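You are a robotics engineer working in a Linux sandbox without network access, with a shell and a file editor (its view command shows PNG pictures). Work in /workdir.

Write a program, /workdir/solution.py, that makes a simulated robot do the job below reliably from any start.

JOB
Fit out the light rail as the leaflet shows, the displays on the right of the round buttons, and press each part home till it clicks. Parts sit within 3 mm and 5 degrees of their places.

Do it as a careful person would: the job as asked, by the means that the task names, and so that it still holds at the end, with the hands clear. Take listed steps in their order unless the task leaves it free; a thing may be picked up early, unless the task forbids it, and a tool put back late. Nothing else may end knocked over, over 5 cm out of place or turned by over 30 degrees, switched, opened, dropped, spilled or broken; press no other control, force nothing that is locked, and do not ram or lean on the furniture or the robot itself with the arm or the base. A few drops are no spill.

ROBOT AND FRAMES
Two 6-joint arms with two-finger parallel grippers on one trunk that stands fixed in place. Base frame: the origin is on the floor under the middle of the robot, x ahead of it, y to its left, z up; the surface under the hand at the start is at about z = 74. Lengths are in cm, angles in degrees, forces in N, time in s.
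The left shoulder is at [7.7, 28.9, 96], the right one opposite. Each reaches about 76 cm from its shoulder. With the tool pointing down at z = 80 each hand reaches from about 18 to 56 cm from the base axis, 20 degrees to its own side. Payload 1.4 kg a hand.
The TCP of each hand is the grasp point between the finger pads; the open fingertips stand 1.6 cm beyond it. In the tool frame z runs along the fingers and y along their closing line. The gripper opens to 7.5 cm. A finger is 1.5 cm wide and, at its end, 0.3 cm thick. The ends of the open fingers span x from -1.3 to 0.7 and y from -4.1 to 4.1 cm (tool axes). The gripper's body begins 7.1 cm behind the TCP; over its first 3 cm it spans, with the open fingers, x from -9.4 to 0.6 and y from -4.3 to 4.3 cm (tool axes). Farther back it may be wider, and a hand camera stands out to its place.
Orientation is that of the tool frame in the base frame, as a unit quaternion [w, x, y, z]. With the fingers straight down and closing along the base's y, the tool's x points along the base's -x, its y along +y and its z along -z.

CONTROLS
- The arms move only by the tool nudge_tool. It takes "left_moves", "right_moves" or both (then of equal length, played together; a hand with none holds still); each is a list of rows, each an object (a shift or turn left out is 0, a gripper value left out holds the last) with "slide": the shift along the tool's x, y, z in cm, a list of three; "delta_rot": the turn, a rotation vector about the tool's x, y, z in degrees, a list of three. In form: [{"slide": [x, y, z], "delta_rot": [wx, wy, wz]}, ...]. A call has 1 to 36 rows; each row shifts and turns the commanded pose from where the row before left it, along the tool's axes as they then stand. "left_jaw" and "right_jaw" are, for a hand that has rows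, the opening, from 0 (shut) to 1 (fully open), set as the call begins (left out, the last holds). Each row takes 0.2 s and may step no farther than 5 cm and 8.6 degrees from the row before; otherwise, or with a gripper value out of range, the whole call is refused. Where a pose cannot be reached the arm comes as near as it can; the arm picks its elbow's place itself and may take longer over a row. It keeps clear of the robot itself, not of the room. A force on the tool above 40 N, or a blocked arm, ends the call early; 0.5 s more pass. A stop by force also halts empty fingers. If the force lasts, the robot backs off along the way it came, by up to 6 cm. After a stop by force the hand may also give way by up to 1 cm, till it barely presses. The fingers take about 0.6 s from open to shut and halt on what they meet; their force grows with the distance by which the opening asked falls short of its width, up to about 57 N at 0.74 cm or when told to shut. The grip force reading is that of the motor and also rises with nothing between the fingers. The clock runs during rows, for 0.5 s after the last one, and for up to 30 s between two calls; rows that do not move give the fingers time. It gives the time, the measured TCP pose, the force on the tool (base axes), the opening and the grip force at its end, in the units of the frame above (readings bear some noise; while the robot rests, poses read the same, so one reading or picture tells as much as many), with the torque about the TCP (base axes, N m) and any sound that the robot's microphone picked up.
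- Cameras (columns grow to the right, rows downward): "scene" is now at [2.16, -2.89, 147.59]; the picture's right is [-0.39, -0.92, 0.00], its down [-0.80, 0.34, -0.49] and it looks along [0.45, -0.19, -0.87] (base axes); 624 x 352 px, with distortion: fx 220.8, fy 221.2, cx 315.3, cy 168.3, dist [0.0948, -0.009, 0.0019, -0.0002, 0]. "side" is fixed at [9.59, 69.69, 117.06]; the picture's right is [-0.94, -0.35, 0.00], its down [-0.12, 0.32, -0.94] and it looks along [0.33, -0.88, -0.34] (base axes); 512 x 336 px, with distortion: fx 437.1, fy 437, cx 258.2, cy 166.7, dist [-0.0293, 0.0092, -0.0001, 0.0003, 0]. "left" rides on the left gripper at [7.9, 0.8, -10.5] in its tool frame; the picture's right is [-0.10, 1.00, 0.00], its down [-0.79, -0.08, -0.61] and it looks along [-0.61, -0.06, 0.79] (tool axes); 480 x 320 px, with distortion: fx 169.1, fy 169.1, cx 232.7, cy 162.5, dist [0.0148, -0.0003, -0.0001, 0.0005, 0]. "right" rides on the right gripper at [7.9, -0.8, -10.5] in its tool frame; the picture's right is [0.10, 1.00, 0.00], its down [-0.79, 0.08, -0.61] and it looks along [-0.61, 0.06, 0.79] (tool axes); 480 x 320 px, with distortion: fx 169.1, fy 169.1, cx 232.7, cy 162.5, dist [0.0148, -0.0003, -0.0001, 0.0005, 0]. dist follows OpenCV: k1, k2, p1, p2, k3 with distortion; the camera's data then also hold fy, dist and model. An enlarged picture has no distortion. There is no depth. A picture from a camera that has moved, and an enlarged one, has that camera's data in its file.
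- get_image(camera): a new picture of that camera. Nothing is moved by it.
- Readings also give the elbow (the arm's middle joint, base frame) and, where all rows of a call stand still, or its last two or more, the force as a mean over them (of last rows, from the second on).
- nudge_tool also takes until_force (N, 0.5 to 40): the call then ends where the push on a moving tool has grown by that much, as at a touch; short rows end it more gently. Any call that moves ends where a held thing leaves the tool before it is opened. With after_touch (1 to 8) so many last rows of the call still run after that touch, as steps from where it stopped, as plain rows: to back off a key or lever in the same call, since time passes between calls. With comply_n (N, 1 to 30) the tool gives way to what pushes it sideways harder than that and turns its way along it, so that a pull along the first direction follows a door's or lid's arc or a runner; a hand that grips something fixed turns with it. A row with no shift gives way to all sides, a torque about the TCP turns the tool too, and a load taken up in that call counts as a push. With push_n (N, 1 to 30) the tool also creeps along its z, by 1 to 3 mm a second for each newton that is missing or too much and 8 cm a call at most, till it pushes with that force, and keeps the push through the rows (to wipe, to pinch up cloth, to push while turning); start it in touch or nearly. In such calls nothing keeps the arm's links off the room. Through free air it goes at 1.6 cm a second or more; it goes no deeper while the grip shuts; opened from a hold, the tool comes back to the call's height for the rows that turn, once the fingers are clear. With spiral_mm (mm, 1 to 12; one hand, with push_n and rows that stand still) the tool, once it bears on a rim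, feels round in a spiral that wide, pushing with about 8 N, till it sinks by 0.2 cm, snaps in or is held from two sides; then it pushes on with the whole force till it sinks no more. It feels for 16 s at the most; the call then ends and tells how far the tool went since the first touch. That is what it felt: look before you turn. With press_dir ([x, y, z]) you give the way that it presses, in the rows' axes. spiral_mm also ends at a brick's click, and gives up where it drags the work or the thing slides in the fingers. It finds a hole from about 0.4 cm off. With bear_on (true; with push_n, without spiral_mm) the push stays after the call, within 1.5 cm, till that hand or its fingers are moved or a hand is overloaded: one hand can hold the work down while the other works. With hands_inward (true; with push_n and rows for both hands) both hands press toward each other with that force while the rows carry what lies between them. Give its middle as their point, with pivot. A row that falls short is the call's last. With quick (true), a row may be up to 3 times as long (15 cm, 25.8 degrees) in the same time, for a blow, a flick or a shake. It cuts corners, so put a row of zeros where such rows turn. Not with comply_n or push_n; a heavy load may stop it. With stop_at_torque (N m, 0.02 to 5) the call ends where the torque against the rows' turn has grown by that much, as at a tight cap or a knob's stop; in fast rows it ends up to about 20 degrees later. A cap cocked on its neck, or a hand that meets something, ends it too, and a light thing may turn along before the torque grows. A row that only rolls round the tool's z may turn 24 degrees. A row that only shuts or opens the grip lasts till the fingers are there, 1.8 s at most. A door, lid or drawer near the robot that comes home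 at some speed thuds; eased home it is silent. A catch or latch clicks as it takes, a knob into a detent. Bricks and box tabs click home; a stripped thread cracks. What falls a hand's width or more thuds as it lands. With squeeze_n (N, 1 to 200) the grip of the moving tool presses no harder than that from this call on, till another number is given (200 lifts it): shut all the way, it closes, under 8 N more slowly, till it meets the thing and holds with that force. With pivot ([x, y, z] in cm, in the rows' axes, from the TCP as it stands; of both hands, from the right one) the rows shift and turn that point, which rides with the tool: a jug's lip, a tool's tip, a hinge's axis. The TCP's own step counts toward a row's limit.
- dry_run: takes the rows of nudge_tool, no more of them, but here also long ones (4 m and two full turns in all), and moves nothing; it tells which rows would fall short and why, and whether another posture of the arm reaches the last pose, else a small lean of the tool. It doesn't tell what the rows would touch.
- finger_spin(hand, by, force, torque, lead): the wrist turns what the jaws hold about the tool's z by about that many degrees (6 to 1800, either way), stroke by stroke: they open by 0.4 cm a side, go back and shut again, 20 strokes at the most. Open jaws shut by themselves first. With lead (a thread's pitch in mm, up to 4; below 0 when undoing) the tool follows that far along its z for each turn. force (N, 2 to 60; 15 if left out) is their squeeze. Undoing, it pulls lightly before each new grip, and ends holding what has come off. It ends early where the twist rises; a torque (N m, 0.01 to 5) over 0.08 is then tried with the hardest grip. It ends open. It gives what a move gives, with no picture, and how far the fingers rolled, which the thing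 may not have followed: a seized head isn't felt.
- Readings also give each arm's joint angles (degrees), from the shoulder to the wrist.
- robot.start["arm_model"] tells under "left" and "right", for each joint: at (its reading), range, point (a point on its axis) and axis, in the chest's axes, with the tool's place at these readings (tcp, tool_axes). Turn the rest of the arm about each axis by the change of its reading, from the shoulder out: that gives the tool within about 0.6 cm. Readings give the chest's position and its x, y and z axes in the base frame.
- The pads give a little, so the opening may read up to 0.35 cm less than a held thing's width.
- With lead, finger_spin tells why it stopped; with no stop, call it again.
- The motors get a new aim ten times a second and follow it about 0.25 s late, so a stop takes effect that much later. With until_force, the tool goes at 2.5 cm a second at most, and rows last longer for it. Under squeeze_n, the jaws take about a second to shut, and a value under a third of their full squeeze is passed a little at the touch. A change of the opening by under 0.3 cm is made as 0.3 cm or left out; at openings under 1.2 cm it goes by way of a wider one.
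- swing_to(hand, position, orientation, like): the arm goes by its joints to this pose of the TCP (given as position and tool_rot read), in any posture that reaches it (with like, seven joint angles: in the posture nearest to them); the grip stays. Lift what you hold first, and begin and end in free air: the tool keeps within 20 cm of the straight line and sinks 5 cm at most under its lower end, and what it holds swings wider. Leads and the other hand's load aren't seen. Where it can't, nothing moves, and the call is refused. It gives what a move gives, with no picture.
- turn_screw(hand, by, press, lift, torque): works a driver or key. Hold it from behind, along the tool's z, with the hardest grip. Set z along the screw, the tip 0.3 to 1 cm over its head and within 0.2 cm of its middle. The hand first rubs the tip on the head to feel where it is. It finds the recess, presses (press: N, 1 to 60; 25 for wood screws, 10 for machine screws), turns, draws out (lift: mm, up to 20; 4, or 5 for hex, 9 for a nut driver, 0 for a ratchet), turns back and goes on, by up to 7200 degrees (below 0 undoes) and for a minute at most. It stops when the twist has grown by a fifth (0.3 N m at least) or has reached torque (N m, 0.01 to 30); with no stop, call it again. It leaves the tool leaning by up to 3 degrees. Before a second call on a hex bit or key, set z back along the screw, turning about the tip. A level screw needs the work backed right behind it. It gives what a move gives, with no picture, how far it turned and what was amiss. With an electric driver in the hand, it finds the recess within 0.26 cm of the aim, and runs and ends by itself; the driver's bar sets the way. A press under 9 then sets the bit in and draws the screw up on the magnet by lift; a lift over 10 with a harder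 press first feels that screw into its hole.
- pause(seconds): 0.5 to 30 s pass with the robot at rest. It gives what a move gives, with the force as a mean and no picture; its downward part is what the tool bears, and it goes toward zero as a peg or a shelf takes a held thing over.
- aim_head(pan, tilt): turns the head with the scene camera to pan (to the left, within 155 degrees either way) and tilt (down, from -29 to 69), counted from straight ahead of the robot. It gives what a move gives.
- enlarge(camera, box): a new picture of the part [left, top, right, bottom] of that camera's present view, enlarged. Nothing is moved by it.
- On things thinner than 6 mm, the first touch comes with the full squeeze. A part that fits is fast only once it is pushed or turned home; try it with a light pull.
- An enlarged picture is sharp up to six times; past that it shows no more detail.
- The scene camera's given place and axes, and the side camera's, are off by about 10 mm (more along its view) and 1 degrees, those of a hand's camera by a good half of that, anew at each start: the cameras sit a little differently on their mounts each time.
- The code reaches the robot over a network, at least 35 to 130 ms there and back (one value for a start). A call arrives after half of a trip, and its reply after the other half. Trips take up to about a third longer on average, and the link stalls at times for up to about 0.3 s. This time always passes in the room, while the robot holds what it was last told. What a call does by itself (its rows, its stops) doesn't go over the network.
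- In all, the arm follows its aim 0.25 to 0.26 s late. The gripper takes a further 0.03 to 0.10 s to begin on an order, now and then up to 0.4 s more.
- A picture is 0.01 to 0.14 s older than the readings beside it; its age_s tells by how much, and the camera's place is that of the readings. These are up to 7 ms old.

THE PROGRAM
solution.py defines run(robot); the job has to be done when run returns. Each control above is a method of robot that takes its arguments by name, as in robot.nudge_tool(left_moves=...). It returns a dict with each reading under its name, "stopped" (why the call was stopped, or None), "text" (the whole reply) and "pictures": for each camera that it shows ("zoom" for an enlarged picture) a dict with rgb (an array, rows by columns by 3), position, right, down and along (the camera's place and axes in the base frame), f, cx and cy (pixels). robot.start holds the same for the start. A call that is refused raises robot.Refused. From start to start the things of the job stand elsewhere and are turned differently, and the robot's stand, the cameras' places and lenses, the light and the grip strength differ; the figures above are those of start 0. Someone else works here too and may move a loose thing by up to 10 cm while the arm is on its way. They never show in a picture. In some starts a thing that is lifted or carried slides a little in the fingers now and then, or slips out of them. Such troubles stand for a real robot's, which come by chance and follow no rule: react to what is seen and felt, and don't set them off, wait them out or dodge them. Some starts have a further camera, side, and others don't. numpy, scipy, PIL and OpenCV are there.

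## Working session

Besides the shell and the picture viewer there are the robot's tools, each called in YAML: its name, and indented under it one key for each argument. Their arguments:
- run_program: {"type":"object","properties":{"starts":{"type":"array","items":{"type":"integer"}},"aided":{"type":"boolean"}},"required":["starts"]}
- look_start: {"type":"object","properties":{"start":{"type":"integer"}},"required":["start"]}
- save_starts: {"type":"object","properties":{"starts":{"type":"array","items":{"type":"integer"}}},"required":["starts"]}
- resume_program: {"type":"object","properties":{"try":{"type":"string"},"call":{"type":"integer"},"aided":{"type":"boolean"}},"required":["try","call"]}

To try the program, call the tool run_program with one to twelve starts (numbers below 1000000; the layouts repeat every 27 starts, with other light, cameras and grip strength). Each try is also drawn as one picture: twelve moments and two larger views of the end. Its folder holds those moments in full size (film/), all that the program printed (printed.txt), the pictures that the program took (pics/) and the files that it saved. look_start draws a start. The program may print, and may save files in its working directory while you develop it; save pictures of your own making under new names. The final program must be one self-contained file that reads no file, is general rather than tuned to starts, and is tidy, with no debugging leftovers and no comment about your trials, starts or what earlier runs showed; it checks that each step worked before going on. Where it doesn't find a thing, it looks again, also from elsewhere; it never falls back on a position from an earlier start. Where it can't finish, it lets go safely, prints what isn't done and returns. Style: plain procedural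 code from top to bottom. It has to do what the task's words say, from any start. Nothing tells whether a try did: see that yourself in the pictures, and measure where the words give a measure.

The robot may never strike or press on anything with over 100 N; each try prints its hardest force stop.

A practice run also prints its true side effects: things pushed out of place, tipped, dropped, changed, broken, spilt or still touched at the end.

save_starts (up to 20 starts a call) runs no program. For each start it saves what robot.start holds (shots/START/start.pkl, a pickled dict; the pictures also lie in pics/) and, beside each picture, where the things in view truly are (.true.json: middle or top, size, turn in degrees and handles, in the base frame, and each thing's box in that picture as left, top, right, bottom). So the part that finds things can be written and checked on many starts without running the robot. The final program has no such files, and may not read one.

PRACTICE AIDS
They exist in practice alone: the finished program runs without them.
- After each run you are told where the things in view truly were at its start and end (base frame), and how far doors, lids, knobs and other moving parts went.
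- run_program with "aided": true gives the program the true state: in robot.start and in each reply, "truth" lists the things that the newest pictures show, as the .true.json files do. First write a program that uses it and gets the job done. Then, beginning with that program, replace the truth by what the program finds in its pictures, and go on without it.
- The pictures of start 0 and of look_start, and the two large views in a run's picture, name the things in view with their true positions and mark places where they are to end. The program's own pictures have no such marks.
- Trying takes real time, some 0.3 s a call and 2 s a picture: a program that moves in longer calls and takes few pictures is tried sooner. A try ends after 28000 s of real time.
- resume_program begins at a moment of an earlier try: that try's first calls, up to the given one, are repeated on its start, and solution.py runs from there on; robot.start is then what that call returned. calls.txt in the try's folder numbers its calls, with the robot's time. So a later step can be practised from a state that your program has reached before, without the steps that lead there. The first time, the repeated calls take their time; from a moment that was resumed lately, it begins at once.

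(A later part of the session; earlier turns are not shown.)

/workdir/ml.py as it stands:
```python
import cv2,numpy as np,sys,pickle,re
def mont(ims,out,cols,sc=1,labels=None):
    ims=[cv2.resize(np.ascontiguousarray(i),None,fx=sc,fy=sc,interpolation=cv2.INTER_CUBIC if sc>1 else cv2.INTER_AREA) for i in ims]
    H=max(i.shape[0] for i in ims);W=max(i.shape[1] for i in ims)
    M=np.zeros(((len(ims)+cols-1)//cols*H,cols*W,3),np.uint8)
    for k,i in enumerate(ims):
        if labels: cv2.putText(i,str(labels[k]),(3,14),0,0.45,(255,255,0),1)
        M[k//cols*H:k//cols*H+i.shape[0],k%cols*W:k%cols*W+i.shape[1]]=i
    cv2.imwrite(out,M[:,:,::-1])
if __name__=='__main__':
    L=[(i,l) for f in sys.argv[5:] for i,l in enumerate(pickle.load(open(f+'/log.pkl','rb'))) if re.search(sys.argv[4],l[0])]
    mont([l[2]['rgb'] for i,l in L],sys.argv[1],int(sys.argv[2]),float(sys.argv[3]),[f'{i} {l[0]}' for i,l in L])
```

View /workdir/v/a.png

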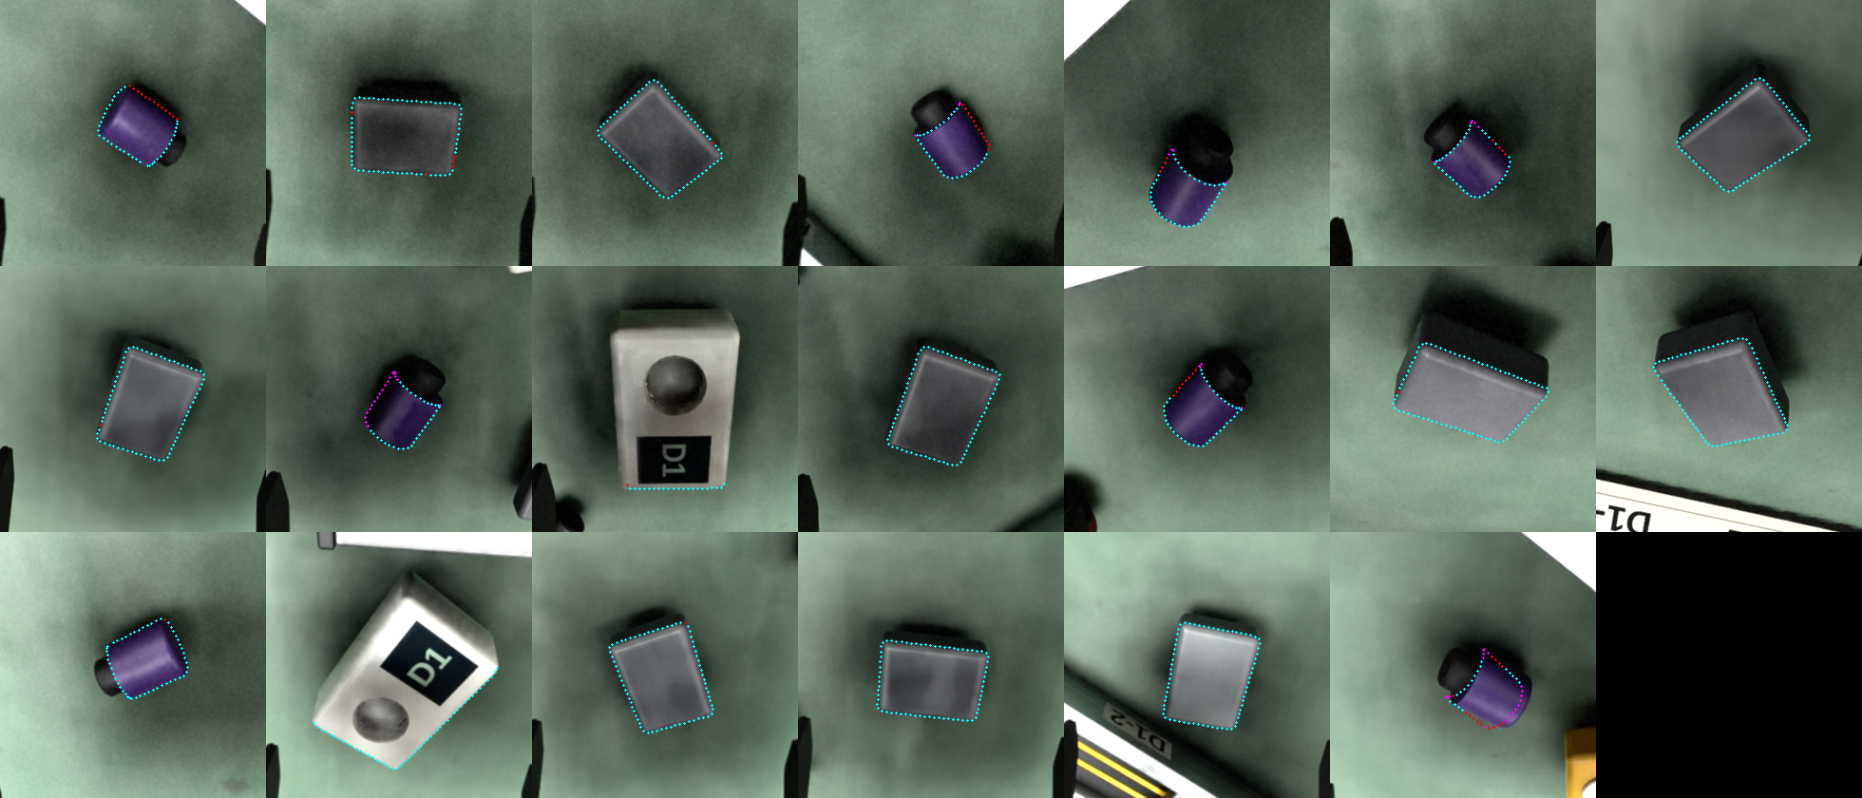

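```bash
cd /workdir; ls; ls src dev; wc -l src/*.py; cat dev/hdr.py src/p1_geom.py src/p2_shapes.py src/p3_pic.py
```

```text
c1.py
dev
g1.py
g2.py
h1.py
h2.py
h3.py
h4.py
h5.py
h6.py
k.py
ld.py
ml.py
mo.py
mont.py
o1.txt
o2.txt
pics
runs
shots
solution.py
src
start0
t1.py
tr.py
v
dev:
arm1.pkl
arm23.pkl
arm4.pkl
arm7.pkl
base0.py
e2.py
hdr.py
scenecal.pkl

src:
p1_geom.py
p2_shapes.py
p3_pic.py
p4_fit.py
p5_find.py
p6_arm.py
p7_hand.py
   61 src/p1_geom.py
   42 src/p2_shapes.py
  141 src/p3_pic.py
  142 src/p4_fit.py
  127 src/p5_find.py
   46 src/p6_arm.py
   45 src/p7_hand.py
  604 total
from itertools import accumulate, product

import cv2
import numpy as np
from numpy.linalg import inv, norm
from scipy.optimize import least_squares
from scipy.spatial.transform import Rotation
# ---------------------------------------------------------------- rigid motions

def turn(degrees):
    """Rotation matrix of a rotation vector given in degrees."""
    return Rotation.from_rotvec(np.radians(np.array(degrees, float))).as_matrix()


def frame(shift=(0, 0, 0), degrees=(0, 0, 0)):
    pose = np.eye(4)
    pose[:3, :3] = turn(degrees)
    pose[:3, 3] = shift
    return pose


def twist(pose):
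    """Shift and rotation vector of a pose, as six numbers."""
    return np.r_[pose[:3, 3], np.degrees(Rotation.from_matrix(pose[:3, :3]).as_rotvec())]


def untwist(six):
    return frame(six[:3], six[3:])


def moved(pose, points):
    return np.asarray(points, float) @ pose[:3, :3].T + pose[:3, 3]


def raised(pose, height):
    return frame((0, 0, height)) @ pose


def heading(vector):
    return np.degrees(np.arctan2(vector[1], vector[0]))


def wrapped(degrees):
    return (degrees + 180) % 360 - 180


def ramp(value, zero, one):
    return np.clip((value - zero) / (one - zero), 0, 1)


def block(low, high, rounding=0.0):
    """Points whose convex hull is a box with rounded edges."""
    low, high = np.add(low, rounding), np.subtract(high, rounding)
    corners = np.array(list(product(*zip(low, high))), float)
    if not rounding:
        return corners
    ways = np.array([w for w in product((-2, -1, 0, 1, 2), repeat=3) if max(map(abs, w)) == 2], float)
    ways /= norm(ways, axis=1, keepdims=True)
    middle = (low + high) / 2
    return np.array([c + rounding * w for c in corners for w in ways if np.all(w * (c - middle) >= 0)])


def lathe(profile, x=0.0, y=0.0):
    """Points whose convex hull is a body of revolution with this (radius, z) profile."""
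    angles = np.linspace(0, 2 * np.pi, 36, endpoint=False)
    return np.array([(x + r * np.cos(a), y + r * np.sin(a), z) for r, z in profile for a in angles])


# ---------------------------------------------------------------- the rail and its parts
# A part's frame has its origin where the body meets the plug, z up and x toward the display.
# The rail's frame has its origin in the left hole at the top face, and x along the rail.

TABLE = 74.0
RAIL_HEIGHT = 2.4
RAIL_SPAN = 45.85
PLUG = 0.8
POCKETS = [(4.7, 4.96)] + [(11.15 + 4.95 * k, 1.95 if k % 2 else 5.55) for k in range(6)] + [(40.88, 5.61)]
RAIL = {
    "name": "rail", "low": np.array([-2.0, -2.29, -RAIL_HEIGHT]), "high": np.array([RAIL_SPAN + 2.0, 2.29, 0.0]),
    "marks": [(block((x - size / 2, -1.39, 0), (x + size / 2, 1.39, 0)), ("dark", "grey")) for x, size in POCKETS]
             + [(lathe([(0.83, 0)], x), ("dark", "grey")) for x in (0, RAIL_SPAN)]}
SOCKET = frame((-1.2, 0, 2.4))


def box_shape(name, colour, length, height, marks):
    low, high = np.array([-length / 2, -2.0, 0]), np.array([length / 2, 2.0, height])
    return {"name": name, "colour": colour, "round": False, "low": low, "high": high, "marks": marks,
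            "body": block(low, high, 0.3), "plug": block((0.6 - length / 2, -1.3, -PLUG), (length / 2 - 0.6, 1.3, 0))}


def module_shape(colour):
    button, display = lathe([(1.03, 1.7), (1.03, 1.83)], -1.7), block((0.1, -0.6, 1.72), (2.7, 1.2, 1.72))
    return box_shape(colour + " module", colour, 6.6, 1.7, [(button, (None, colour)), (display, (None, colour))])


def round_shape(name, colour, profile, plug_radius):
    body = lathe(profile)
    return {"name": name, "colour": colour, "round": True, "low": body.min(axis=0), "high": body.max(axis=0),
            "marks": [], "body": body, "plug": lathe([(plug_radius, 0), (plug_radius, -PLUG)])}


MODULES = [module_shape(colour) for colour in ("blue", "red", "yellow", "green")]
CONTROLLER = box_shape("zone controller", "white", 6.0, 2.4,
                       [(lathe([(1.02, 2.4)], -1.2), ("dark", "grey")),
                        (block((0.6, -1.3, 2.4), (2.6, 1.3, 2.4)), ("dark", "grey"))])
COVER = box_shape("blank cover", "grey", 3.0, 1.4, [])
TERMINATOR = round_shape("end terminator", "purple", [(1.05, 0), (1.05, 2.1), (0.95, 2.2)], 0.75)
BEACON = round_shape("beacon", "orange", [(1.55, 0), (1.55, 2.55), (1.33, 3.2), (0.6, 3.5)], 0.95)


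# ---------------------------------------------------------------- pictures and colours

HUES = {"red": (-22, 22), "purple": (42, 85), "blue": (100, 160), "green": (192, 240),
        "yellow": (-100, -71), "orange": (-69, -30)}
MAT_CHROMA = np.array([-0.16, -0.14])


def chroma(rgb):
    level = np.log(rgb + 4)
    return level[..., 0] - level[..., 1], level[..., 2] - level[..., 1]


def white_balance(mat_pixels):
    """Channel gains that give these pixels of the mat their known tint."""
    red, blue = chroma(mat_pixels.astype(np.float32))
    gains = np.exp(MAT_CHROMA - [np.median(red), np.median(blue)])
    return np.array([gains[0], 1, gains[1]], np.float32)


def likeness(rgb, colour):
    """How much each white-balanced pixel looks like the colour, from 0 to 1."""
    red, blue = chroma(rgb)
    lit = ramp(rgb.max(axis=-1), 12, 26)
    if colour in HUES:
        low, high = HUES[colour]
        off = np.abs(wrapped(np.degrees(np.arctan2(blue, red)) - (low + high) / 2))
        weak, strong = (0.36, 0.52) if colour == "green" else (0.2, 0.4)
        return lit * ramp(off, (high - low) / 2 + 3, (high - low) / 2 - 3) * ramp(np.hypot(red, blue), weak, strong)
    if colour == "mat":
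        return ramp(np.hypot(red - MAT_CHROMA[0], blue - MAT_CHROMA[1]), 0.14, 0.08)
    neutral = ramp(red + blue, -0.21, -0.11) * ramp(np.hypot(red, blue), 0.32, 0.2)
    return neutral if colour == "black" else neutral * lit


def camera_pose(picture):
    pose = frame(picture["position"])
    axes = np.array([picture["right"], picture["down"], picture["along"]], float).T
    pose[:3, :3] = Rotation.from_matrix(axes).as_matrix()
    return pose


def make_view(picture, pose, gains):
    """An undistorted, white-balanced picture with its lens matrix and its camera's pose."""
    lens = np.array([[picture["f"], 0, picture["cx"]], [0, picture.get("fy", picture["f"]), picture["cy"]], [0, 0, 1.0]])
    lens[:2, 2] -= 0.5
    rgb = np.ascontiguousarray(picture["rgb"]).astype(np.float32)
    filled = np.ones(rgb.shape[:2], np.uint8)
    if picture.get("dist") is not None:
        rgb, filled = (cv2.undistort(image, lens, np.array(picture["dist"], float)) for image in (rgb, filled))
    return {"rgb": cv2.GaussianBlur(rgb, (0, 0), 0.7) * gains, "lens": lens, "pose": pose,
            "hidden": cv2.dilate(1 - filled, np.ones((5, 5), np.uint8))}


def project(view, points):
    """Pixels and depths of points."""
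    local = moved(inv(view["pose"]), points)
    depth = local[..., 2]
    return (local / np.maximum(depth, 0.5)[..., None]) @ view["lens"][:2].T, depth


def rays(view, pixels):
    pixels = np.asarray(pixels, float)
    ones = np.ones(pixels.shape[:-1] + (1,))
    return np.concatenate([pixels, ones], axis=-1) @ inv(view["lens"]).T @ view["pose"][:3, :3].T


def on_level(view, pixels, z):
    """Where the pixels' rays meet the horizontal plane at z."""
    ways, eye = rays(view, pixels), view["pose"][:3, 3]
    return eye + ways * ((z - eye[2]) / np.minimum(ways[..., 2], -1e-3))[..., None]


def sample(image, pixels):
    """Interpolated values of an image at a two-dimensional array of pixels."""
    return cv2.remap(image, pixels.astype(np.float32), None, cv2.INTER_LINEAR, borderMode=cv2.BORDER_REPLICATE)


def paint(mask, pixels, value=1, grow=0):
    """Fill the convex hull of the pixels, widened by grow."""
    hull = cv2.convexHull(np.round(np.clip(pixels, -5000, 5000) * 8).astype(np.int32))
    cv2.fillConvexPoly(mask, hull, value, cv2.LINE_8, 3)
    if grow >= 1:
        cv2.polylines(mask, [hull], True, value, int(2 * grow), cv2.LINE_8, 3)


def in_sight(view, pixels, border=3):
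    height, width = view["hidden"].shape
    column, row = np.round(np.clip(pixels, -1, 9999)).astype(int).T
    inside = (column >= border) & (column < width - border) & (row >= border) & (row < height - border)
    return inside & (view["hidden"][row.clip(0, height - 1), column.clip(0, width - 1)] == 0)


def outline(view, cloud, spacing=5.0):
    """Evenly spaced points on a convex cloud's silhouette, and their outward normals in the picture."""
    pixels, depth = project(view, cloud)
    ring = cv2.convexHull(pixels.astype(np.float32), returnPoints=False).ravel()
    if depth.min() < 2 or len(ring) < 3:
        return np.zeros((0, 3)), np.zeros((0, 2))
    ahead = np.roll(ring, -1)
    sides = pixels[ahead] - pixels[ring]
    lengths = norm(sides, axis=1) + 1e-9
    ends = np.cumsum(lengths)
    count = int(np.clip(ends[-1] / spacing, 12, 160))
    along = (np.arange(count) + 0.5) * ends[-1] / count
    side = np.searchsorted(ends, along)
    left = ((ends[side] - along) / lengths[side])[:, None]
    normals = sides[side] @ np.array([[0, -1], [1, 0]]) / lengths[side, None]
    return left * cloud[ring[side]] + (1 - left) * cloud[ahead[side]], normals


def find_edges(view, pixels, normals, kind, reach):
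    """Offset along each normal of the likeliest edge of this kind, and its strength from 0 to 1.

    A kind is the colour inside and the colour outside the edge; None stands for any other.
    """
    offsets = np.arange(-reach - 4, reach + 5)
    lines = pixels[:, None] + offsets[None, :, None] * normals[:, None]
    across = (normals @ np.array([[0, -1], [1, 0]]))[:, None]
    rgb = sum(sample(view["rgb"], lines + k * across) for k in (-2, -1, 0, 1, 2)) / 5
    inner, outer = (rgb[:, :-6] + rgb[:, 1:-5]) / 2, (rgb[:, 5:-1] + rgb[:, 6:]) / 2
    step = rgb[:, 4:-2] - rgb[:, 2:-4]
    level = step.mean(axis=2)
    tint = norm(step - level[..., None], axis=2)
    if kind[0] == "dark":
        score = np.maximum(level, 0) * likeness(outer, "grey") * ramp(outer[..., 2] / (inner[..., 2] + 4), 1.1, 1.6)
    elif kind[0] is None:
        score = np.hypot(level, 2 * tint) * np.maximum(likeness(outer, kind[1]) - likeness(inner, kind[1]), 0)
    else:
        inside, outside = likeness(inner, kind[0]), likeness(outer, kind[0])
        if kind[0] == "white":
            outside = outside * ramp(outer[..., 1] / (inner[..., 1] + 1), 0.3, 0.9)
        if kind[0] in ("white", "grey"):
            outside = outside * ramp(outer[..., 1] / (inner[..., 1] + 1), 2.4, 1.3)
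        score = np.hypot(level, 4 * tint) * np.maximum(inside - outside, 0)
    offsets = offsets[3:-3]
    best = np.argmax((score * np.exp(-0.5 * (offsets / reach) ** 2))[:, 1:-1], axis=1) + 1
    before, peak, after = (score[np.arange(len(best)), best + k] for k in (-1, 0, 1))
    shift = np.clip(0.5 * (before - after) / np.minimum(before - 2 * peak + after, -1e-6), -1, 1)
    return offsets[best] + shift, ramp(peak, 2, 10)
```

```bash
cd /workdir; cat src/p4_fit.py src/p5_find.py
```

```text
# ---------------------------------------------------------------- fitting shapes to pictures

def curve_normals(view, points, tangents, outward):
    """Normals in the picture of a curve in space, signed like the outward direction."""
    pixels = project(view, points)[0]
    normals = (project(view, points + 0.01 * tangents)[0] - pixels) @ np.array([[0, -1], [1, 0]])
    normals /= norm(normals, axis=1, keepdims=True) + 1e-12
    return normals * np.sign(((project(view, points + 0.01 * outward)[0] - pixels) * normals).sum(axis=1))[:, None]


def lit_cloud(shape, pose):
    """The part of the body that shows its colour, and the body's upward axis.

    The sides of the colourless parts are too dark to tell from their shadows.
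    """
    cloud = shape["body"]
    up = np.eye(3)[np.argmax(np.abs(pose[2, :3]))] * np.sign(pose[2, :3])
    if shape["colour"] not in HUES:
        cloud = cloud[cloud @ up > (cloud @ up).max() - (0.22 if shape is COVER else 0.35)]
    return cloud, up


def shape_edges(view, shape, pose):
    """The shape's edges that face the camera and the light, each as points, normals and kind."""
    eye = moved(inv(pose), view["pose"][:3, 3])
    axes = pose[:3, :3].T
    edges = []
    for cloud, kind in shape["marks"]:
        if eye[2] - cloud[0, 2] > 0.2 * norm(eye - cloud.mean(axis=0)):
            edges.append((*outline(view, moved(pose, cloud)), kind))
    if shape is RAIL:
        for side in (-1, 1):
            points = moved(pose, [(x, side * shape["high"][1], 0) for x in np.arange(0, RAIL_SPAN, 0.5)])
            edges.append((points, curve_normals(view, points, axes[0], side * axes[1]), ("white", None)))
        return edges
    (cloud, up), kind = lit_cloud(shape, pose), (shape["colour"], None)
    points, normals = outline(view, moved(pose, cloud))
    local = moved(inv(pose), points)
    if shape["round"]:
        spokes = lathe([(1, 0)])
        spokes = spokes[spokes @ eye > shape["high"][0] + 0.15 * norm(eye)]
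        rim = moved(pose, spokes * shape["high"][0])
        edges.append((rim, curve_normals(view, rim, np.cross(axes[2], spokes @ axes), -axes[2]), kind))
        keep = local[:, 2] > 0.1
    else:
        keep = local @ up > (cloud @ up).max() - (0.25 if shape is CONTROLLER else 9)
    return edges + [(points[keep], normals[keep], kind)]


def behind(view, points, shape, pose, margin=0.15):
    """Which points the thing's bounding box hides from the camera."""
    eye = moved(inv(pose), view["pose"][:3, 3])
    ways = moved(inv(pose), points) - eye + 1e-9
    first, second = (shape["low"] - [margin, margin, 0] - eye) / ways, (shape["high"] + margin - eye) / ways
    enter, leave = np.minimum(first, second).max(axis=-1), np.maximum(first, second).min(axis=-1)
    return (enter < leave) & (enter < 1) & (leave > 0)


def match_edges(view, things, blockers, reach):
    """Points on the things' visible edges, with normal, matching pixel, strength and weight."""
    found = []
    for index, (shape, pose) in enumerate(things):
        others = [thing for thing in things[:index] + things[index + 1:] if thing[0] is not RAIL]
        for points, normals, kind in shape_edges(view, shape, pose):
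            pixels, depth = project(view, points)
            keep = in_sight(view, pixels) & (depth > 2)
            for other in others + list(blockers):
                if keep.any():
                    keep &= ~behind(view, points, *other)
            if keep.any():
                scale = view["lens"][0, 0] / depth[keep]
                span = max(2, round(reach * np.median(scale)))
                offsets, strength = find_edges(view, pixels[keep], normals[keep], kind, span)
                found.append(np.c_[points[keep], normals[keep], pixels[keep] + offsets[:, None] * normals[keep],
                                   strength, np.hypot(0.4, 0.025 * scale), np.full(len(scale), span)])
    return np.vstack(found) if found else np.zeros((0, 10))


def edge_misses(view, matches, motion):
    """How far, in pixels along its normal, each moved model point lies from its match."""
    return ((project(view, moved(motion, matches[:, :3]))[0] - matches[:, 5:7]) * matches[:, 3:5]).sum(axis=1)


def fit_edges(views, things, pivot, spread, reaches, blockers=(), start=None):
    """Move the things together until their edges lie on the pictures' edges.

    spread says how far they are expected to shift and turn about the pivot frame; reaches are the
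    search distances in cm, round by round. Returns the motion, the share and number of edge points
    that agree with it, and the information that the pictures give about its twist.
    """
    def motion(six):
        return pivot @ untwist(six) @ inv(pivot)

    six = np.zeros(6) if start is None else twist(inv(pivot) @ start @ pivot)
    prior = np.diag(1 / np.square(spread))
    for reach in reaches:
        before = motion(six)
        matches = [match_edges(view, [(shape, before @ pose) for shape, pose in things], blockers, reach) for view in views]
        strength, noise, span = np.vstack(matches)[:, 7:].T

        def misses(guess):
            return np.concatenate([edge_misses(*pair, motion(guess) @ inv(before)) for pair in zip(views, matches)])

        slopes = np.array([misses(six + 0.01 * way) - misses(six) for way in np.eye(6)]).T / 0.01
        for softness in (0.6, 0.4, 0.25, 0.15, 0.15):
            miss = misses(six)
            weight = strength / (1 + (miss / np.maximum(softness * span, noise)) ** 2) ** 2 / (4 * noise ** 2)
            information = slopes.T @ (slopes * weight[:, None])
            six = six - np.linalg.solve(information + prior, slopes.T @ (weight * miss) + prior @ six)
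    agree = (np.abs(misses(six)) < 2.5 * noise) & (strength > 0.3)
    return {"motion": motion(six), "share": agree.sum() / max(len(agree), 1), "count": agree.sum(),
            "information": information}


def search_rail(view, guess, pivot, spread, tries):
    """Random search for the motion that lays the rail's bright top and dark pockets on the picture."""
    grid = np.array([(x, y, 0.0) for x in np.arange(-4.1, RAIL_SPAN + 4.3, 0.7) for y in (-3.2, -1.8, 0, 1.8, 3.2)])
    sunk = np.zeros(len(grid), bool)
    for x, size in POCKETS + [(0, 1.6), (RAIL_SPAN, 1.6)]:
        sunk |= (np.abs(grid[:, 0] - x) < size / 2) & (grid[:, 1] == 0)
    weights = np.where(np.abs(grid[:, 1]) > 3, -1.0, np.where(sunk, -1.0, np.where(grid[:, 1] == 0, 3.0, 1.0)))
    beyond = np.abs(grid[:, 0] - RAIL_SPAN / 2) > RAIL_SPAN / 2 + 1.6
    weights[beyond] = np.where(grid[beyond, 1] == 0, 0, -2)
    probes = moved(guess, grid)
    shine = view["rgb"][..., 2] * likeness(view["rgb"], "grey")
    shine = cv2.GaussianBlur(shine, (0, 0), 1.0)
    shine = np.where(view["hidden"], 0, shine - 0.3 * np.percentile(shine, 99.5)).astype(np.float32)
    shine[[0, -1]] = shine[:, [0, -1]] = 0
    chance = np.random.default_rng(0)
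    local = moved(inv(pivot), probes)
    best = np.zeros((1, 6))
    for width, count in ((1, tries), (0.3, 2000), (0.12, 2000), (0.05, 2000), (0.02, 2000), (0.01, 1000)):
        sixes = np.vstack([best, best[chance.integers(len(best), size=count)] + width * chance.normal(size=(count, 6)) * spread])
        scores = []
        for some in np.array_split(sixes, len(sixes) // 2000 + 1):
            points = moved(pivot, local @ turn(some[:, 3:]).transpose(0, 2, 1) + some[:, None, :3])
            scores.append(sample(shine, project(view, points)[0]) @ weights)
        scores = np.concatenate(scores) * np.exp(-0.004 * np.square(sixes / spread).sum(axis=1))
        best = sixes[np.argsort(-scores)[:25]]
    return pivot @ untwist(best[0]) @ inv(pivot)


# ---------------------------------------------------------------- finding loose parts

PATCH_SCALE = 8


def resting_poses(shape):
    """The ways in which a part can rest on a level face at the origin, the usual one first."""
    x, y, height = shape["high"]
    upright, inverted = frame((0, 0, PLUG)), frame((0, 0, height), (180, 0, 0))
    on_end = [frame((-sign * height / 2, 0, x), (0, 90 * sign, 0)) for sign in (1, -1)]
    on_side = [frame((0, sign * height / 2, y), (90 * sign, 0, 0)) for sign in (1, -1)]
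    return [on_end[0], upright, inverted] if shape["round"] else [upright, inverted] + on_side + on_end


def middle(shape, pose):
    return moved(pose, (shape["low"] + shape["high"]) / 2)


def without(view, things, margin=0.3):
    """The view with these things masked out."""
    height, width = view["hidden"].shape
    pixels = np.dstack(np.meshgrid(np.arange(1, width + 1, 3), np.arange(1, height + 1, 3)))
    far = view["pose"][:3, 3] + 300 * rays(view, pixels)
    covered = np.zeros(pixels.shape[:2], bool)
    for shape, pose in things:
        covered |= behind(view, far, shape, pose, margin)
    return dict(view, hidden=view["hidden"] | covered.repeat(3, axis=0).repeat(3, axis=1)[:height, :width])


def patch(view, centre, radius):
    """The square around a point, resampled to PATCH_SCALE pixels a centimetre."""
    (column, row), depth = project(view, centre)
    zoom, half = PATCH_SCALE * max(depth, 3) / view["lens"][0, 0], round(PATCH_SCALE * radius)
    warp = np.array([[zoom, 0, half - zoom * column], [0, zoom, half - zoom * row], [0, 0, 1]])
    rgb = cv2.GaussianBlur(view["rgb"], (0, 0), 0.4 / zoom) if zoom < 0.5 else view["rgb"]
    size = (2 * half + 1, 2 * half + 1)
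    return dict(view, lens=warp @ view["lens"], rgb=cv2.warpAffine(rgb, warp[:2], size),
                hidden=cv2.warpAffine(view["hidden"], warp[:2], size, flags=cv2.INTER_NEAREST, borderValue=1))


def sketch(view, shape, pose):
    """Where the part shows its colour, where it is light (1) or dark (-1), and all that it covers."""
    labels = np.zeros(view["hidden"].shape, np.uint8)
    eye = moved(inv(pose), view["pose"][:3, 3])
    layers = [(shape["plug"], 4), (shape["body"], 1), (lit_cloud(shape, pose)[0], 2)]
    if eye[2] < 0:
        layers += [(shape["body"][shape["body"][:, 2] == 0], 1)] if shape is TERMINATOR and pose[2, 2] > -0.5 else []
        layers += [(shape["plug"], 4)]
    if eye[2] > shape["high"][2] and shape["marks"]:
        layers += [(shape["marks"][0][0], 1 if shape is CONTROLLER else 3), (shape["marks"][1][0], 4)]
    for cloud, label in layers:
        paint(labels, project(view, moved(pose, cloud))[0], label)
    return np.float32(labels == 2), np.float32(labels == 3) - np.float32(labels == 4), np.uint8(labels > 0)


def match_part(view, shape, centre, radius, level=TABLE):
    """The resting poses within radius of centre that fit the picture best, each with its quality."""
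    near = patch(view, centre, radius + 5.5)
    rgb, seen = near["rgb"], np.float32(near["hidden"] == 0)
    mat = (likeness(rgb, "mat") > 0.5) & (seen > 0)
    if mat.sum() < 50:
        return []
    brightness = rgb[..., 1] / np.median(rgb[..., 1][mat])
    body = likeness(rgb, shape["colour"])
    if shape["colour"] not in HUES:
        body *= ramp(brightness, 1.0, 1.3) if shape is CONTROLLER else ramp(brightness, 1.8, 1.5)
    tone = np.clip((brightness - 1.25) / 0.5, -1, 1) * ramp(sum(chroma(rgb)), -0.21, -0.11) * (1 - body)
    border = round(PATCH_SCALE * radius)
    inner = (slice(border, -border),) * 2
    results = []
    for way, rest in enumerate(resting_poses(shape)):
        height = level + middle(shape, rest)[2]
        pixel = project(near, centre)[0]
        spot = on_level(near, pixel, height)
        for yaw in range(0, 360, 20 if way else 10):
            pose = frame((*spot[:2], level), (0, 0, yaw)) @ rest
            coloured, toned, _ = sketch(near, shape, pose)
            scores = cv2.matchTemplate(np.float32((2 * body - 1) * seen), coloured[inner], cv2.TM_CCORR)
            scores += cv2.matchTemplate(np.float32(tone * seen), toned[inner], cv2.TM_CCORR)
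            _, score, _, corner = cv2.minMaxLoc(scores)
            shift = on_level(near, pixel + corner - border, height) - spot
            results.append((score * (0.85 if way else 1), frame(shift) @ pose))
    best = []
    for score, pose in sorted(results, key=lambda result: -result[0]):
        if len(best) == 2 or score <= 0 or (best and score < 0.8 * best[0]["score"]):
            break
        if all(norm(twist(inv(other["pose"]) @ pose)[3:]) > 50 for other in best):
            coloured, _, covered = sketch(near, shape, pose)
            around = (cv2.dilate(covered, np.ones((9, 9), np.uint8)) - covered) * seen
            inside = (body * coloured * seen).sum() / max((coloured * seen).sum(), 0.5 * coloured.sum(), 1)
            best.append({"score": score, "pose": pose, "quality": inside - (body * around).sum() / max(around.sum(), 1)})
    return best


def locate_part(views, shape, centre, radius, others, slack, level=TABLE):
    """Pose and quality of a resting part near centre, or None. slack allows for an error in the camera's height."""
    masked = without(views[0], others)
    found = match_part(masked, shape, centre, radius, level)
    if found and norm(middle(shape, found[0]["pose"]) - centre) > 0.07 * norm(views[0]["pose"][:3, 3] - centre):
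        found = match_part(masked, shape, middle(shape, found[0]["pose"]), 1, level)
    found = [match for match in found if match["quality"] > 0.55]
    for match in found:
        fit = fit_edges(views, [(shape, match["pose"])], frame(middle(shape, match["pose"])),
                        np.array([0.5, 0.5, slack, 2 * slack, 2 * slack, 8]), (0.4, 0.25, 0.15), others)
        match.update(pose=fit["motion"] @ match["pose"], share=fit["share"], score=match["score"] * (1 + fit["share"]))
    return max(found, key=lambda match: match["score"], default=None)


def find_parts(view, shape, others, area):
    """All loose parts of this shape in the masked area of a picture, the clearest first."""
    mask = (cv2.blur(likeness(view["rgb"], shape["colour"]), (3, 3)) > 0.5) & area
    count, _, stats, centres = cv2.connectedComponentsWithStats(np.uint8(mask))
    found = []
    for label in range(1, count):
        centre = on_level(view, centres[label], TABLE + 1.7)
        size = stats[label, cv2.CC_STAT_AREA] * (project(view, centre)[1] / view["lens"][0, 0]) ** 2
        if (1.2 if shape["round"] else 2.5) < size < 70:
            match = locate_part([patch(view, centre, 9), view], shape, centre, 3, others, 0.02)
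            if match:
                found.append(match)
    distinct = []
    for match in sorted(found, key=lambda match: -match["quality"] - match["share"]):
        if all(norm(middle(shape, match["pose"]) - middle(shape, other["pose"])) > 2 for other in distinct):
            distinct.append(match)
    return distinct
```

```bash
cd /workdir; cat src/p6_arm.py src/p7_hand.py; cat ld.py dev/base0.py; cat h4.py
```

```text
# ---------------------------------------------------------------- the arms' geometry
# Joint angles here are azimuth, shoulder, elbow, wrist pitch, wrist yaw and roll, alike for both arms.

SIDES = {"left": 1, "right": -1}
UPPER_ARM, FOREARM, ELBOW_OFFSET = 26.4, np.hypot(24.5, 6.0), np.degrees(np.arctan2(6.0, 24.5))
WRIST_LINK, WRIST_TO_TCP = 7.4, np.array([4.4, 0, 16.63])
JOINT_LOW = np.array([-110, -30, ELBOW_OFFSET, -88, -88, -118])
JOINT_HIGH = np.array([110, 118, 160, 88, 88, 118])
DOWN = frame(degrees=(0, 180, 0))


def arm_base(hand):
    return np.array([6.0, 30.0 * SIDES[hand], 96.0])


def link_frames(hand, joints):
    """The frames after each joint, and last the tool's."""
    azimuth, shoulder, elbow, pitch, yaw, roll = joints
    steps = [frame(arm_base(hand), (0, 0, azimuth)), frame((2, 0, 0), (0, shoulder, 0)),
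             frame((0, 0, UPPER_ARM), (0, elbow - 90, 0)), frame((24.5, 0, 6), (0, pitch - 90, 0)),
             frame((0, 0, -WRIST_LINK), (yaw, 0, 0)), frame(degrees=(0, 0, roll)), DOWN @ frame(WRIST_TO_TCP)]
    return list(accumulate(steps, np.matmul))


def solve_joints(hand, tools):
    """Joint angles for tool poses, and the degrees to spare before a limit (below 0: out of reach)."""
    axes = tools[..., :3, :3]
    wrist = tools[..., :3, 3] - axes @ WRIST_TO_TCP - arm_base(hand)
    azimuth = np.arctan2(wrist[..., 1], wrist[..., 0])
    cos, sin = np.cos(azimuth)[..., None], np.sin(azimuth)[..., None]
    upright = axes @ DOWN[:3, :3]
    ahead = cos * upright[..., 0, :] + sin * upright[..., 1, :]
    aside = cos * upright[..., 1, :] - sin * upright[..., 0, :]
    lean = np.arctan2(ahead[..., 2], upright[..., 2, 2])
    yaw, roll = -np.arcsin(aside[..., 2].clip(-1, 1)), np.arctan2(aside[..., 0], aside[..., 1])
    out = np.hypot(wrist[..., 0], wrist[..., 1]) - 2 + WRIST_LINK * np.sin(lean)
    up = wrist[..., 2] + WRIST_LINK * np.cos(lean)
    stretch = np.hypot(out, up)
    bend = np.arccos(np.clip((stretch ** 2 - UPPER_ARM ** 2 - FOREARM ** 2) / (2 * UPPER_ARM * FOREARM), -1, 1))
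    shoulder = np.arctan2(out, up) - np.arctan2(FOREARM * np.sin(bend), UPPER_ARM + FOREARM * np.cos(bend))
    joints = np.degrees(np.stack([azimuth, shoulder, bend, lean + np.pi - shoulder - bend, yaw, roll], axis=-1))
    joints = wrapped(joints + [0, 0, ELBOW_OFFSET, -ELBOW_OFFSET, 0, 0])
    spare = np.minimum(joints - JOINT_LOW, JOINT_HIGH - joints) * [1, 1, 0.5, 1, 1, 1]
    return joints, spare.min(axis=-1) - np.maximum(stretch - UPPER_ARM - FOREARM, 0)


# ---------------------------------------------------------------- the hand in its own camera

OPENING = 7.5
FINGERTIP = np.array([0.6, 0.15, 1.5])


def finger_clouds(opening):
    """Convex clouds, in the tool frame, that cover the fingers and the gripper's body."""
    def slab(z, back, thick):
        return block((back, opening / 2, z), (0.7, opening / 2 + thick, z))

    finger = [np.vstack([slab(1.6, -1.3, 0.35), slab(-1.5, -3.6, 1.1)]),
              np.vstack([slab(-1.5, -3.6, 1.1), slab(-5.0, -9.0, 2.8), slab(-7.1, -9.4, 2.8)])]
    return [cloud * [1, side, 1] for cloud in finger for side in (-1, 1)] + [block((-9.4, -4.6, -10.5), (0.7, 4.6, -6.2))]


def hide_hand(view, tool, opening):
    for cloud in finger_clouds(opening):
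        paint(view["hidden"], project(view, moved(tool, cloud))[0], grow=2 + view["lens"][0, 0] / 150)


def find_fingertips(views):
    """The two open fingertips' pixels, from pictures in which only the background differs."""
    light = np.max([view["rgb"].max(axis=2) / np.median(view["rgb"][..., 1]) for view in views], axis=0)
    dark = cv2.morphologyEx((light < 0.55).astype(np.uint8), cv2.MORPH_OPEN, np.ones((3, 3), np.uint8))
    _, labels, stats, _ = cv2.connectedComponentsWithStats(dark)
    fingers = sorted(set(labels[-1]) - {0}, key=lambda label: -stats[label, cv2.CC_STAT_AREA])[:2]
    tips = []
    for label in fingers:
        rows, columns = np.nonzero(labels == label)
        tips.append((columns[rows < rows.min() + 3].mean(), rows.min() - 0.5))
    return np.array(sorted(tips))


def fit_mount(view, mount, tips):
    """The camera's pose in the tool frame that puts the fingertips on these pixels."""
    ends = (FINGERTIP + [0, OPENING / 2, 0]) * [[1, -1, 1], [1, 1, 1]]

    def misses(six):
        return np.r_[(project(dict(view, pose=mount @ untwist(six)), ends)[0] - tips).ravel() / 0.5,
                     six / [0.3, 0.3, 0.6, 0.35, 0.35, 0.35]]

    return mount @ untwist(least_squares(misses, np.zeros(6)).x)


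import pickle,glob,sys,time,json
for f in ['dev/hdr.py']+sorted(glob.glob('src/p*.py')): exec(compile(open(f).read(),f,'exec'))
from ml import mont
np.set_printoptions(precision=3,suppress=True,linewidth=170)
def rpose(r,h):
    T=frame(r[h+'_position']); T[:3,:3]=Rotation.from_quat(np.roll(r[h+'_tool_rot'],-1)).as_matrix(); return T
def draw(v,things,gain=1.3,blockers=(),reach=.15):
    im=np.clip(v['rgb']*gain,0,255).astype(np.uint8).copy()
    cs,_=cv2.findContours(v['hidden'],cv2.RETR_LIST,cv2.CHAIN_APPROX_SIMPLE); cv2.drawContours(im,cs,-1,(255,128,0),1)
    m=match_edges(v,things,blockers,reach)
    if len(m):
        e=edge_misses(v,m,np.eye(4)); u=project(v,m[:,:3])[0]
        for p,ee,s,n in zip(u,e,m[:,7],m[:,8]): cv2.circle(im,tuple(np.round(p).astype(int)),1,(255,0,255) if s<.3 else (0,255,255) if abs(ee)<2.5*n else (255,0,0),-1)
    return im
import numpy as np, pickle, time
from scipy.spatial.transform import Rotation as Ro
np.set_printoptions(precision=2,suppress=True,linewidth=170)
DOWN=np.diag([-1.,1,-1])
def rot(v): return Ro.from_rotvec(np.radians(np.array(v,float))).as_matrix()
def rvec(R): return np.degrees(Ro.from_matrix(R).as_rotvec())
def quat(R): return [float(x) for x in np.roll(Ro.from_matrix(R).as_quat(),1)]
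def pose(r,h): return np.array(r[h+'_position']),Ro.from_quat(np.roll(r[h+'_tool_rot'],-1)).as_matrix()
def ori(yaw,tilt=0): return rot([0,0,yaw])@rot([0,-tilt,0])@DOWN
LOG=[]
def swing(robot,h,p,R):
    try:
        r=robot.swing_to(hand=h,position=[float(x) for x in p],orientation=quat(R))
    except robot.Refused as e:
        print('refused',e); return None
    q,Q=pose(r,h); print('swing',h,r['t'],q-p,rvec(Q@R.T),r[h+'_joint angles'],r[h+'_wrist_force'],r['stopped']); return r
def nudge(robot,h,rows,jaw=None,**k):
    a={h+'_moves':[{'slide':[float(x) for x in s[:3]],'delta_rot':[float(x) for x in (list(s[3:]) or [0,0,0])]} for s in rows]}
    if jaw is not None:a[h+'_jaw']=jaw
    r=robot.nudge_tool(**a,**k); return r
def pic(robot,cam,tag,r=None,box=None):
    x=robot.enlarge(camera=cam,box=[int(b) for b in box]) if box else robot.get_image(camera=cam)
    p=x['pictures']['zoom' if box else cam]
    LOG.append((tag,cam,p,{k:v for k,v in (r or {}).items() if k!='pictures'},x.get('truth')))
    return x
def proj(c,P):
    d=np.array(P,float)-c['position']; x=d@c['right']/(d@c['along']); y=d@c['down']/(d@c['along'])
    k=1+c['dist'][0]*(x*x+y*y)+c['dist'][1]*(x*x+y*y)**2 if 'dist' in c else 1
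    return c['cx']+c['f']*x*k,c['cy']+c['f']*y*k
def zbox(c,P,z):
    u,v=proj(c,P);H,W=c['rgb'].shape[:2]; w=W/z/2;h=H/z/2
    u=np.clip(u,w,W-w);v=np.clip(v,h,H-h)
    return [u-w,v-h,u+w,v+h]
from ld import *
MASS=[(1,1.5,(0,0,13)),(2,1.0,(12,0,5)),(3,.45,(4,0,-5)),(4,.4,(0,0,-1)),(6,.7,(-3.5,0,-9))]
def prep(h,read):
    q=solve_joints(h,read)[0]; F=link_frames(h,q); ax=[F[i][:3,k] for i,k in enumerate((2,1,1,1,0,2))]
    tau=np.array([sum(m*np.cross(moved(F[l],c)-F[i][:3,3],[0,0,-.0981])@ax[i] for l,m,c in MASS if l>=i) for i in range(6)])
    return q,tau
for st in (1,4,7,23):
  D=pickle.load(open(f'dev/arm{st}.pkl','rb'))
  for h in SIDES:
    R=[r for r in D[h] if r[5]>.8]; Q=[prep(h,r[0]) for r in R]
    S=[np.linalg.cholesky(inv(inv(r[2]+1e-6*np.eye(6))+np.diag([.05]*3+[.15]*3)**2)).T for r in R]
    for mode in ('off','off+sag','all'):
        sg=np.r_[[2]*6,[2]*6,np.array([1e-3,.2,.3,1,1,1])*(1e-3 if mode=='off' else 1),[.1]*3,[.4]*3,[1e-3 if mode!='all' else 1]*6]
        def err(x):
            x=x*sg
            return [twist(inv(r[1])@frame((40,0,76))@untwist(x[:6])@frame((-40,0,-76))@link_frames(h,q+x[6:12]+x[12:18]*t+x[24:]*(q-[0,50,70,50,0,0])/57)[-1]@untwist(x[18:24])) for r,(q,t) in zip(R,Q)]
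        def res(x): return np.concatenate([x]+[s@e for s,e in zip(S,err(x))])
        s=least_squares(res,np.zeros(30),max_nfev=4); x=s.x*sg; E=np.array(err(s.x))
        print(st,h,mode,round(2*s.cost/len(R),1),np.median(abs(E),0)*1.48)
        if mode=='off+sag': print('    B',x[:6].round(1),'off',x[6:12].round(1),'sag',x[12:18].round(2),'E',x[18:24].round(2))
        if mode=='all': print('    gain',x[24:].round(2))
        if mode=='off+sag' and st==1 and h=='left':
            for r,e in zip(R[:14],E): print('       ',r[4],e)
```

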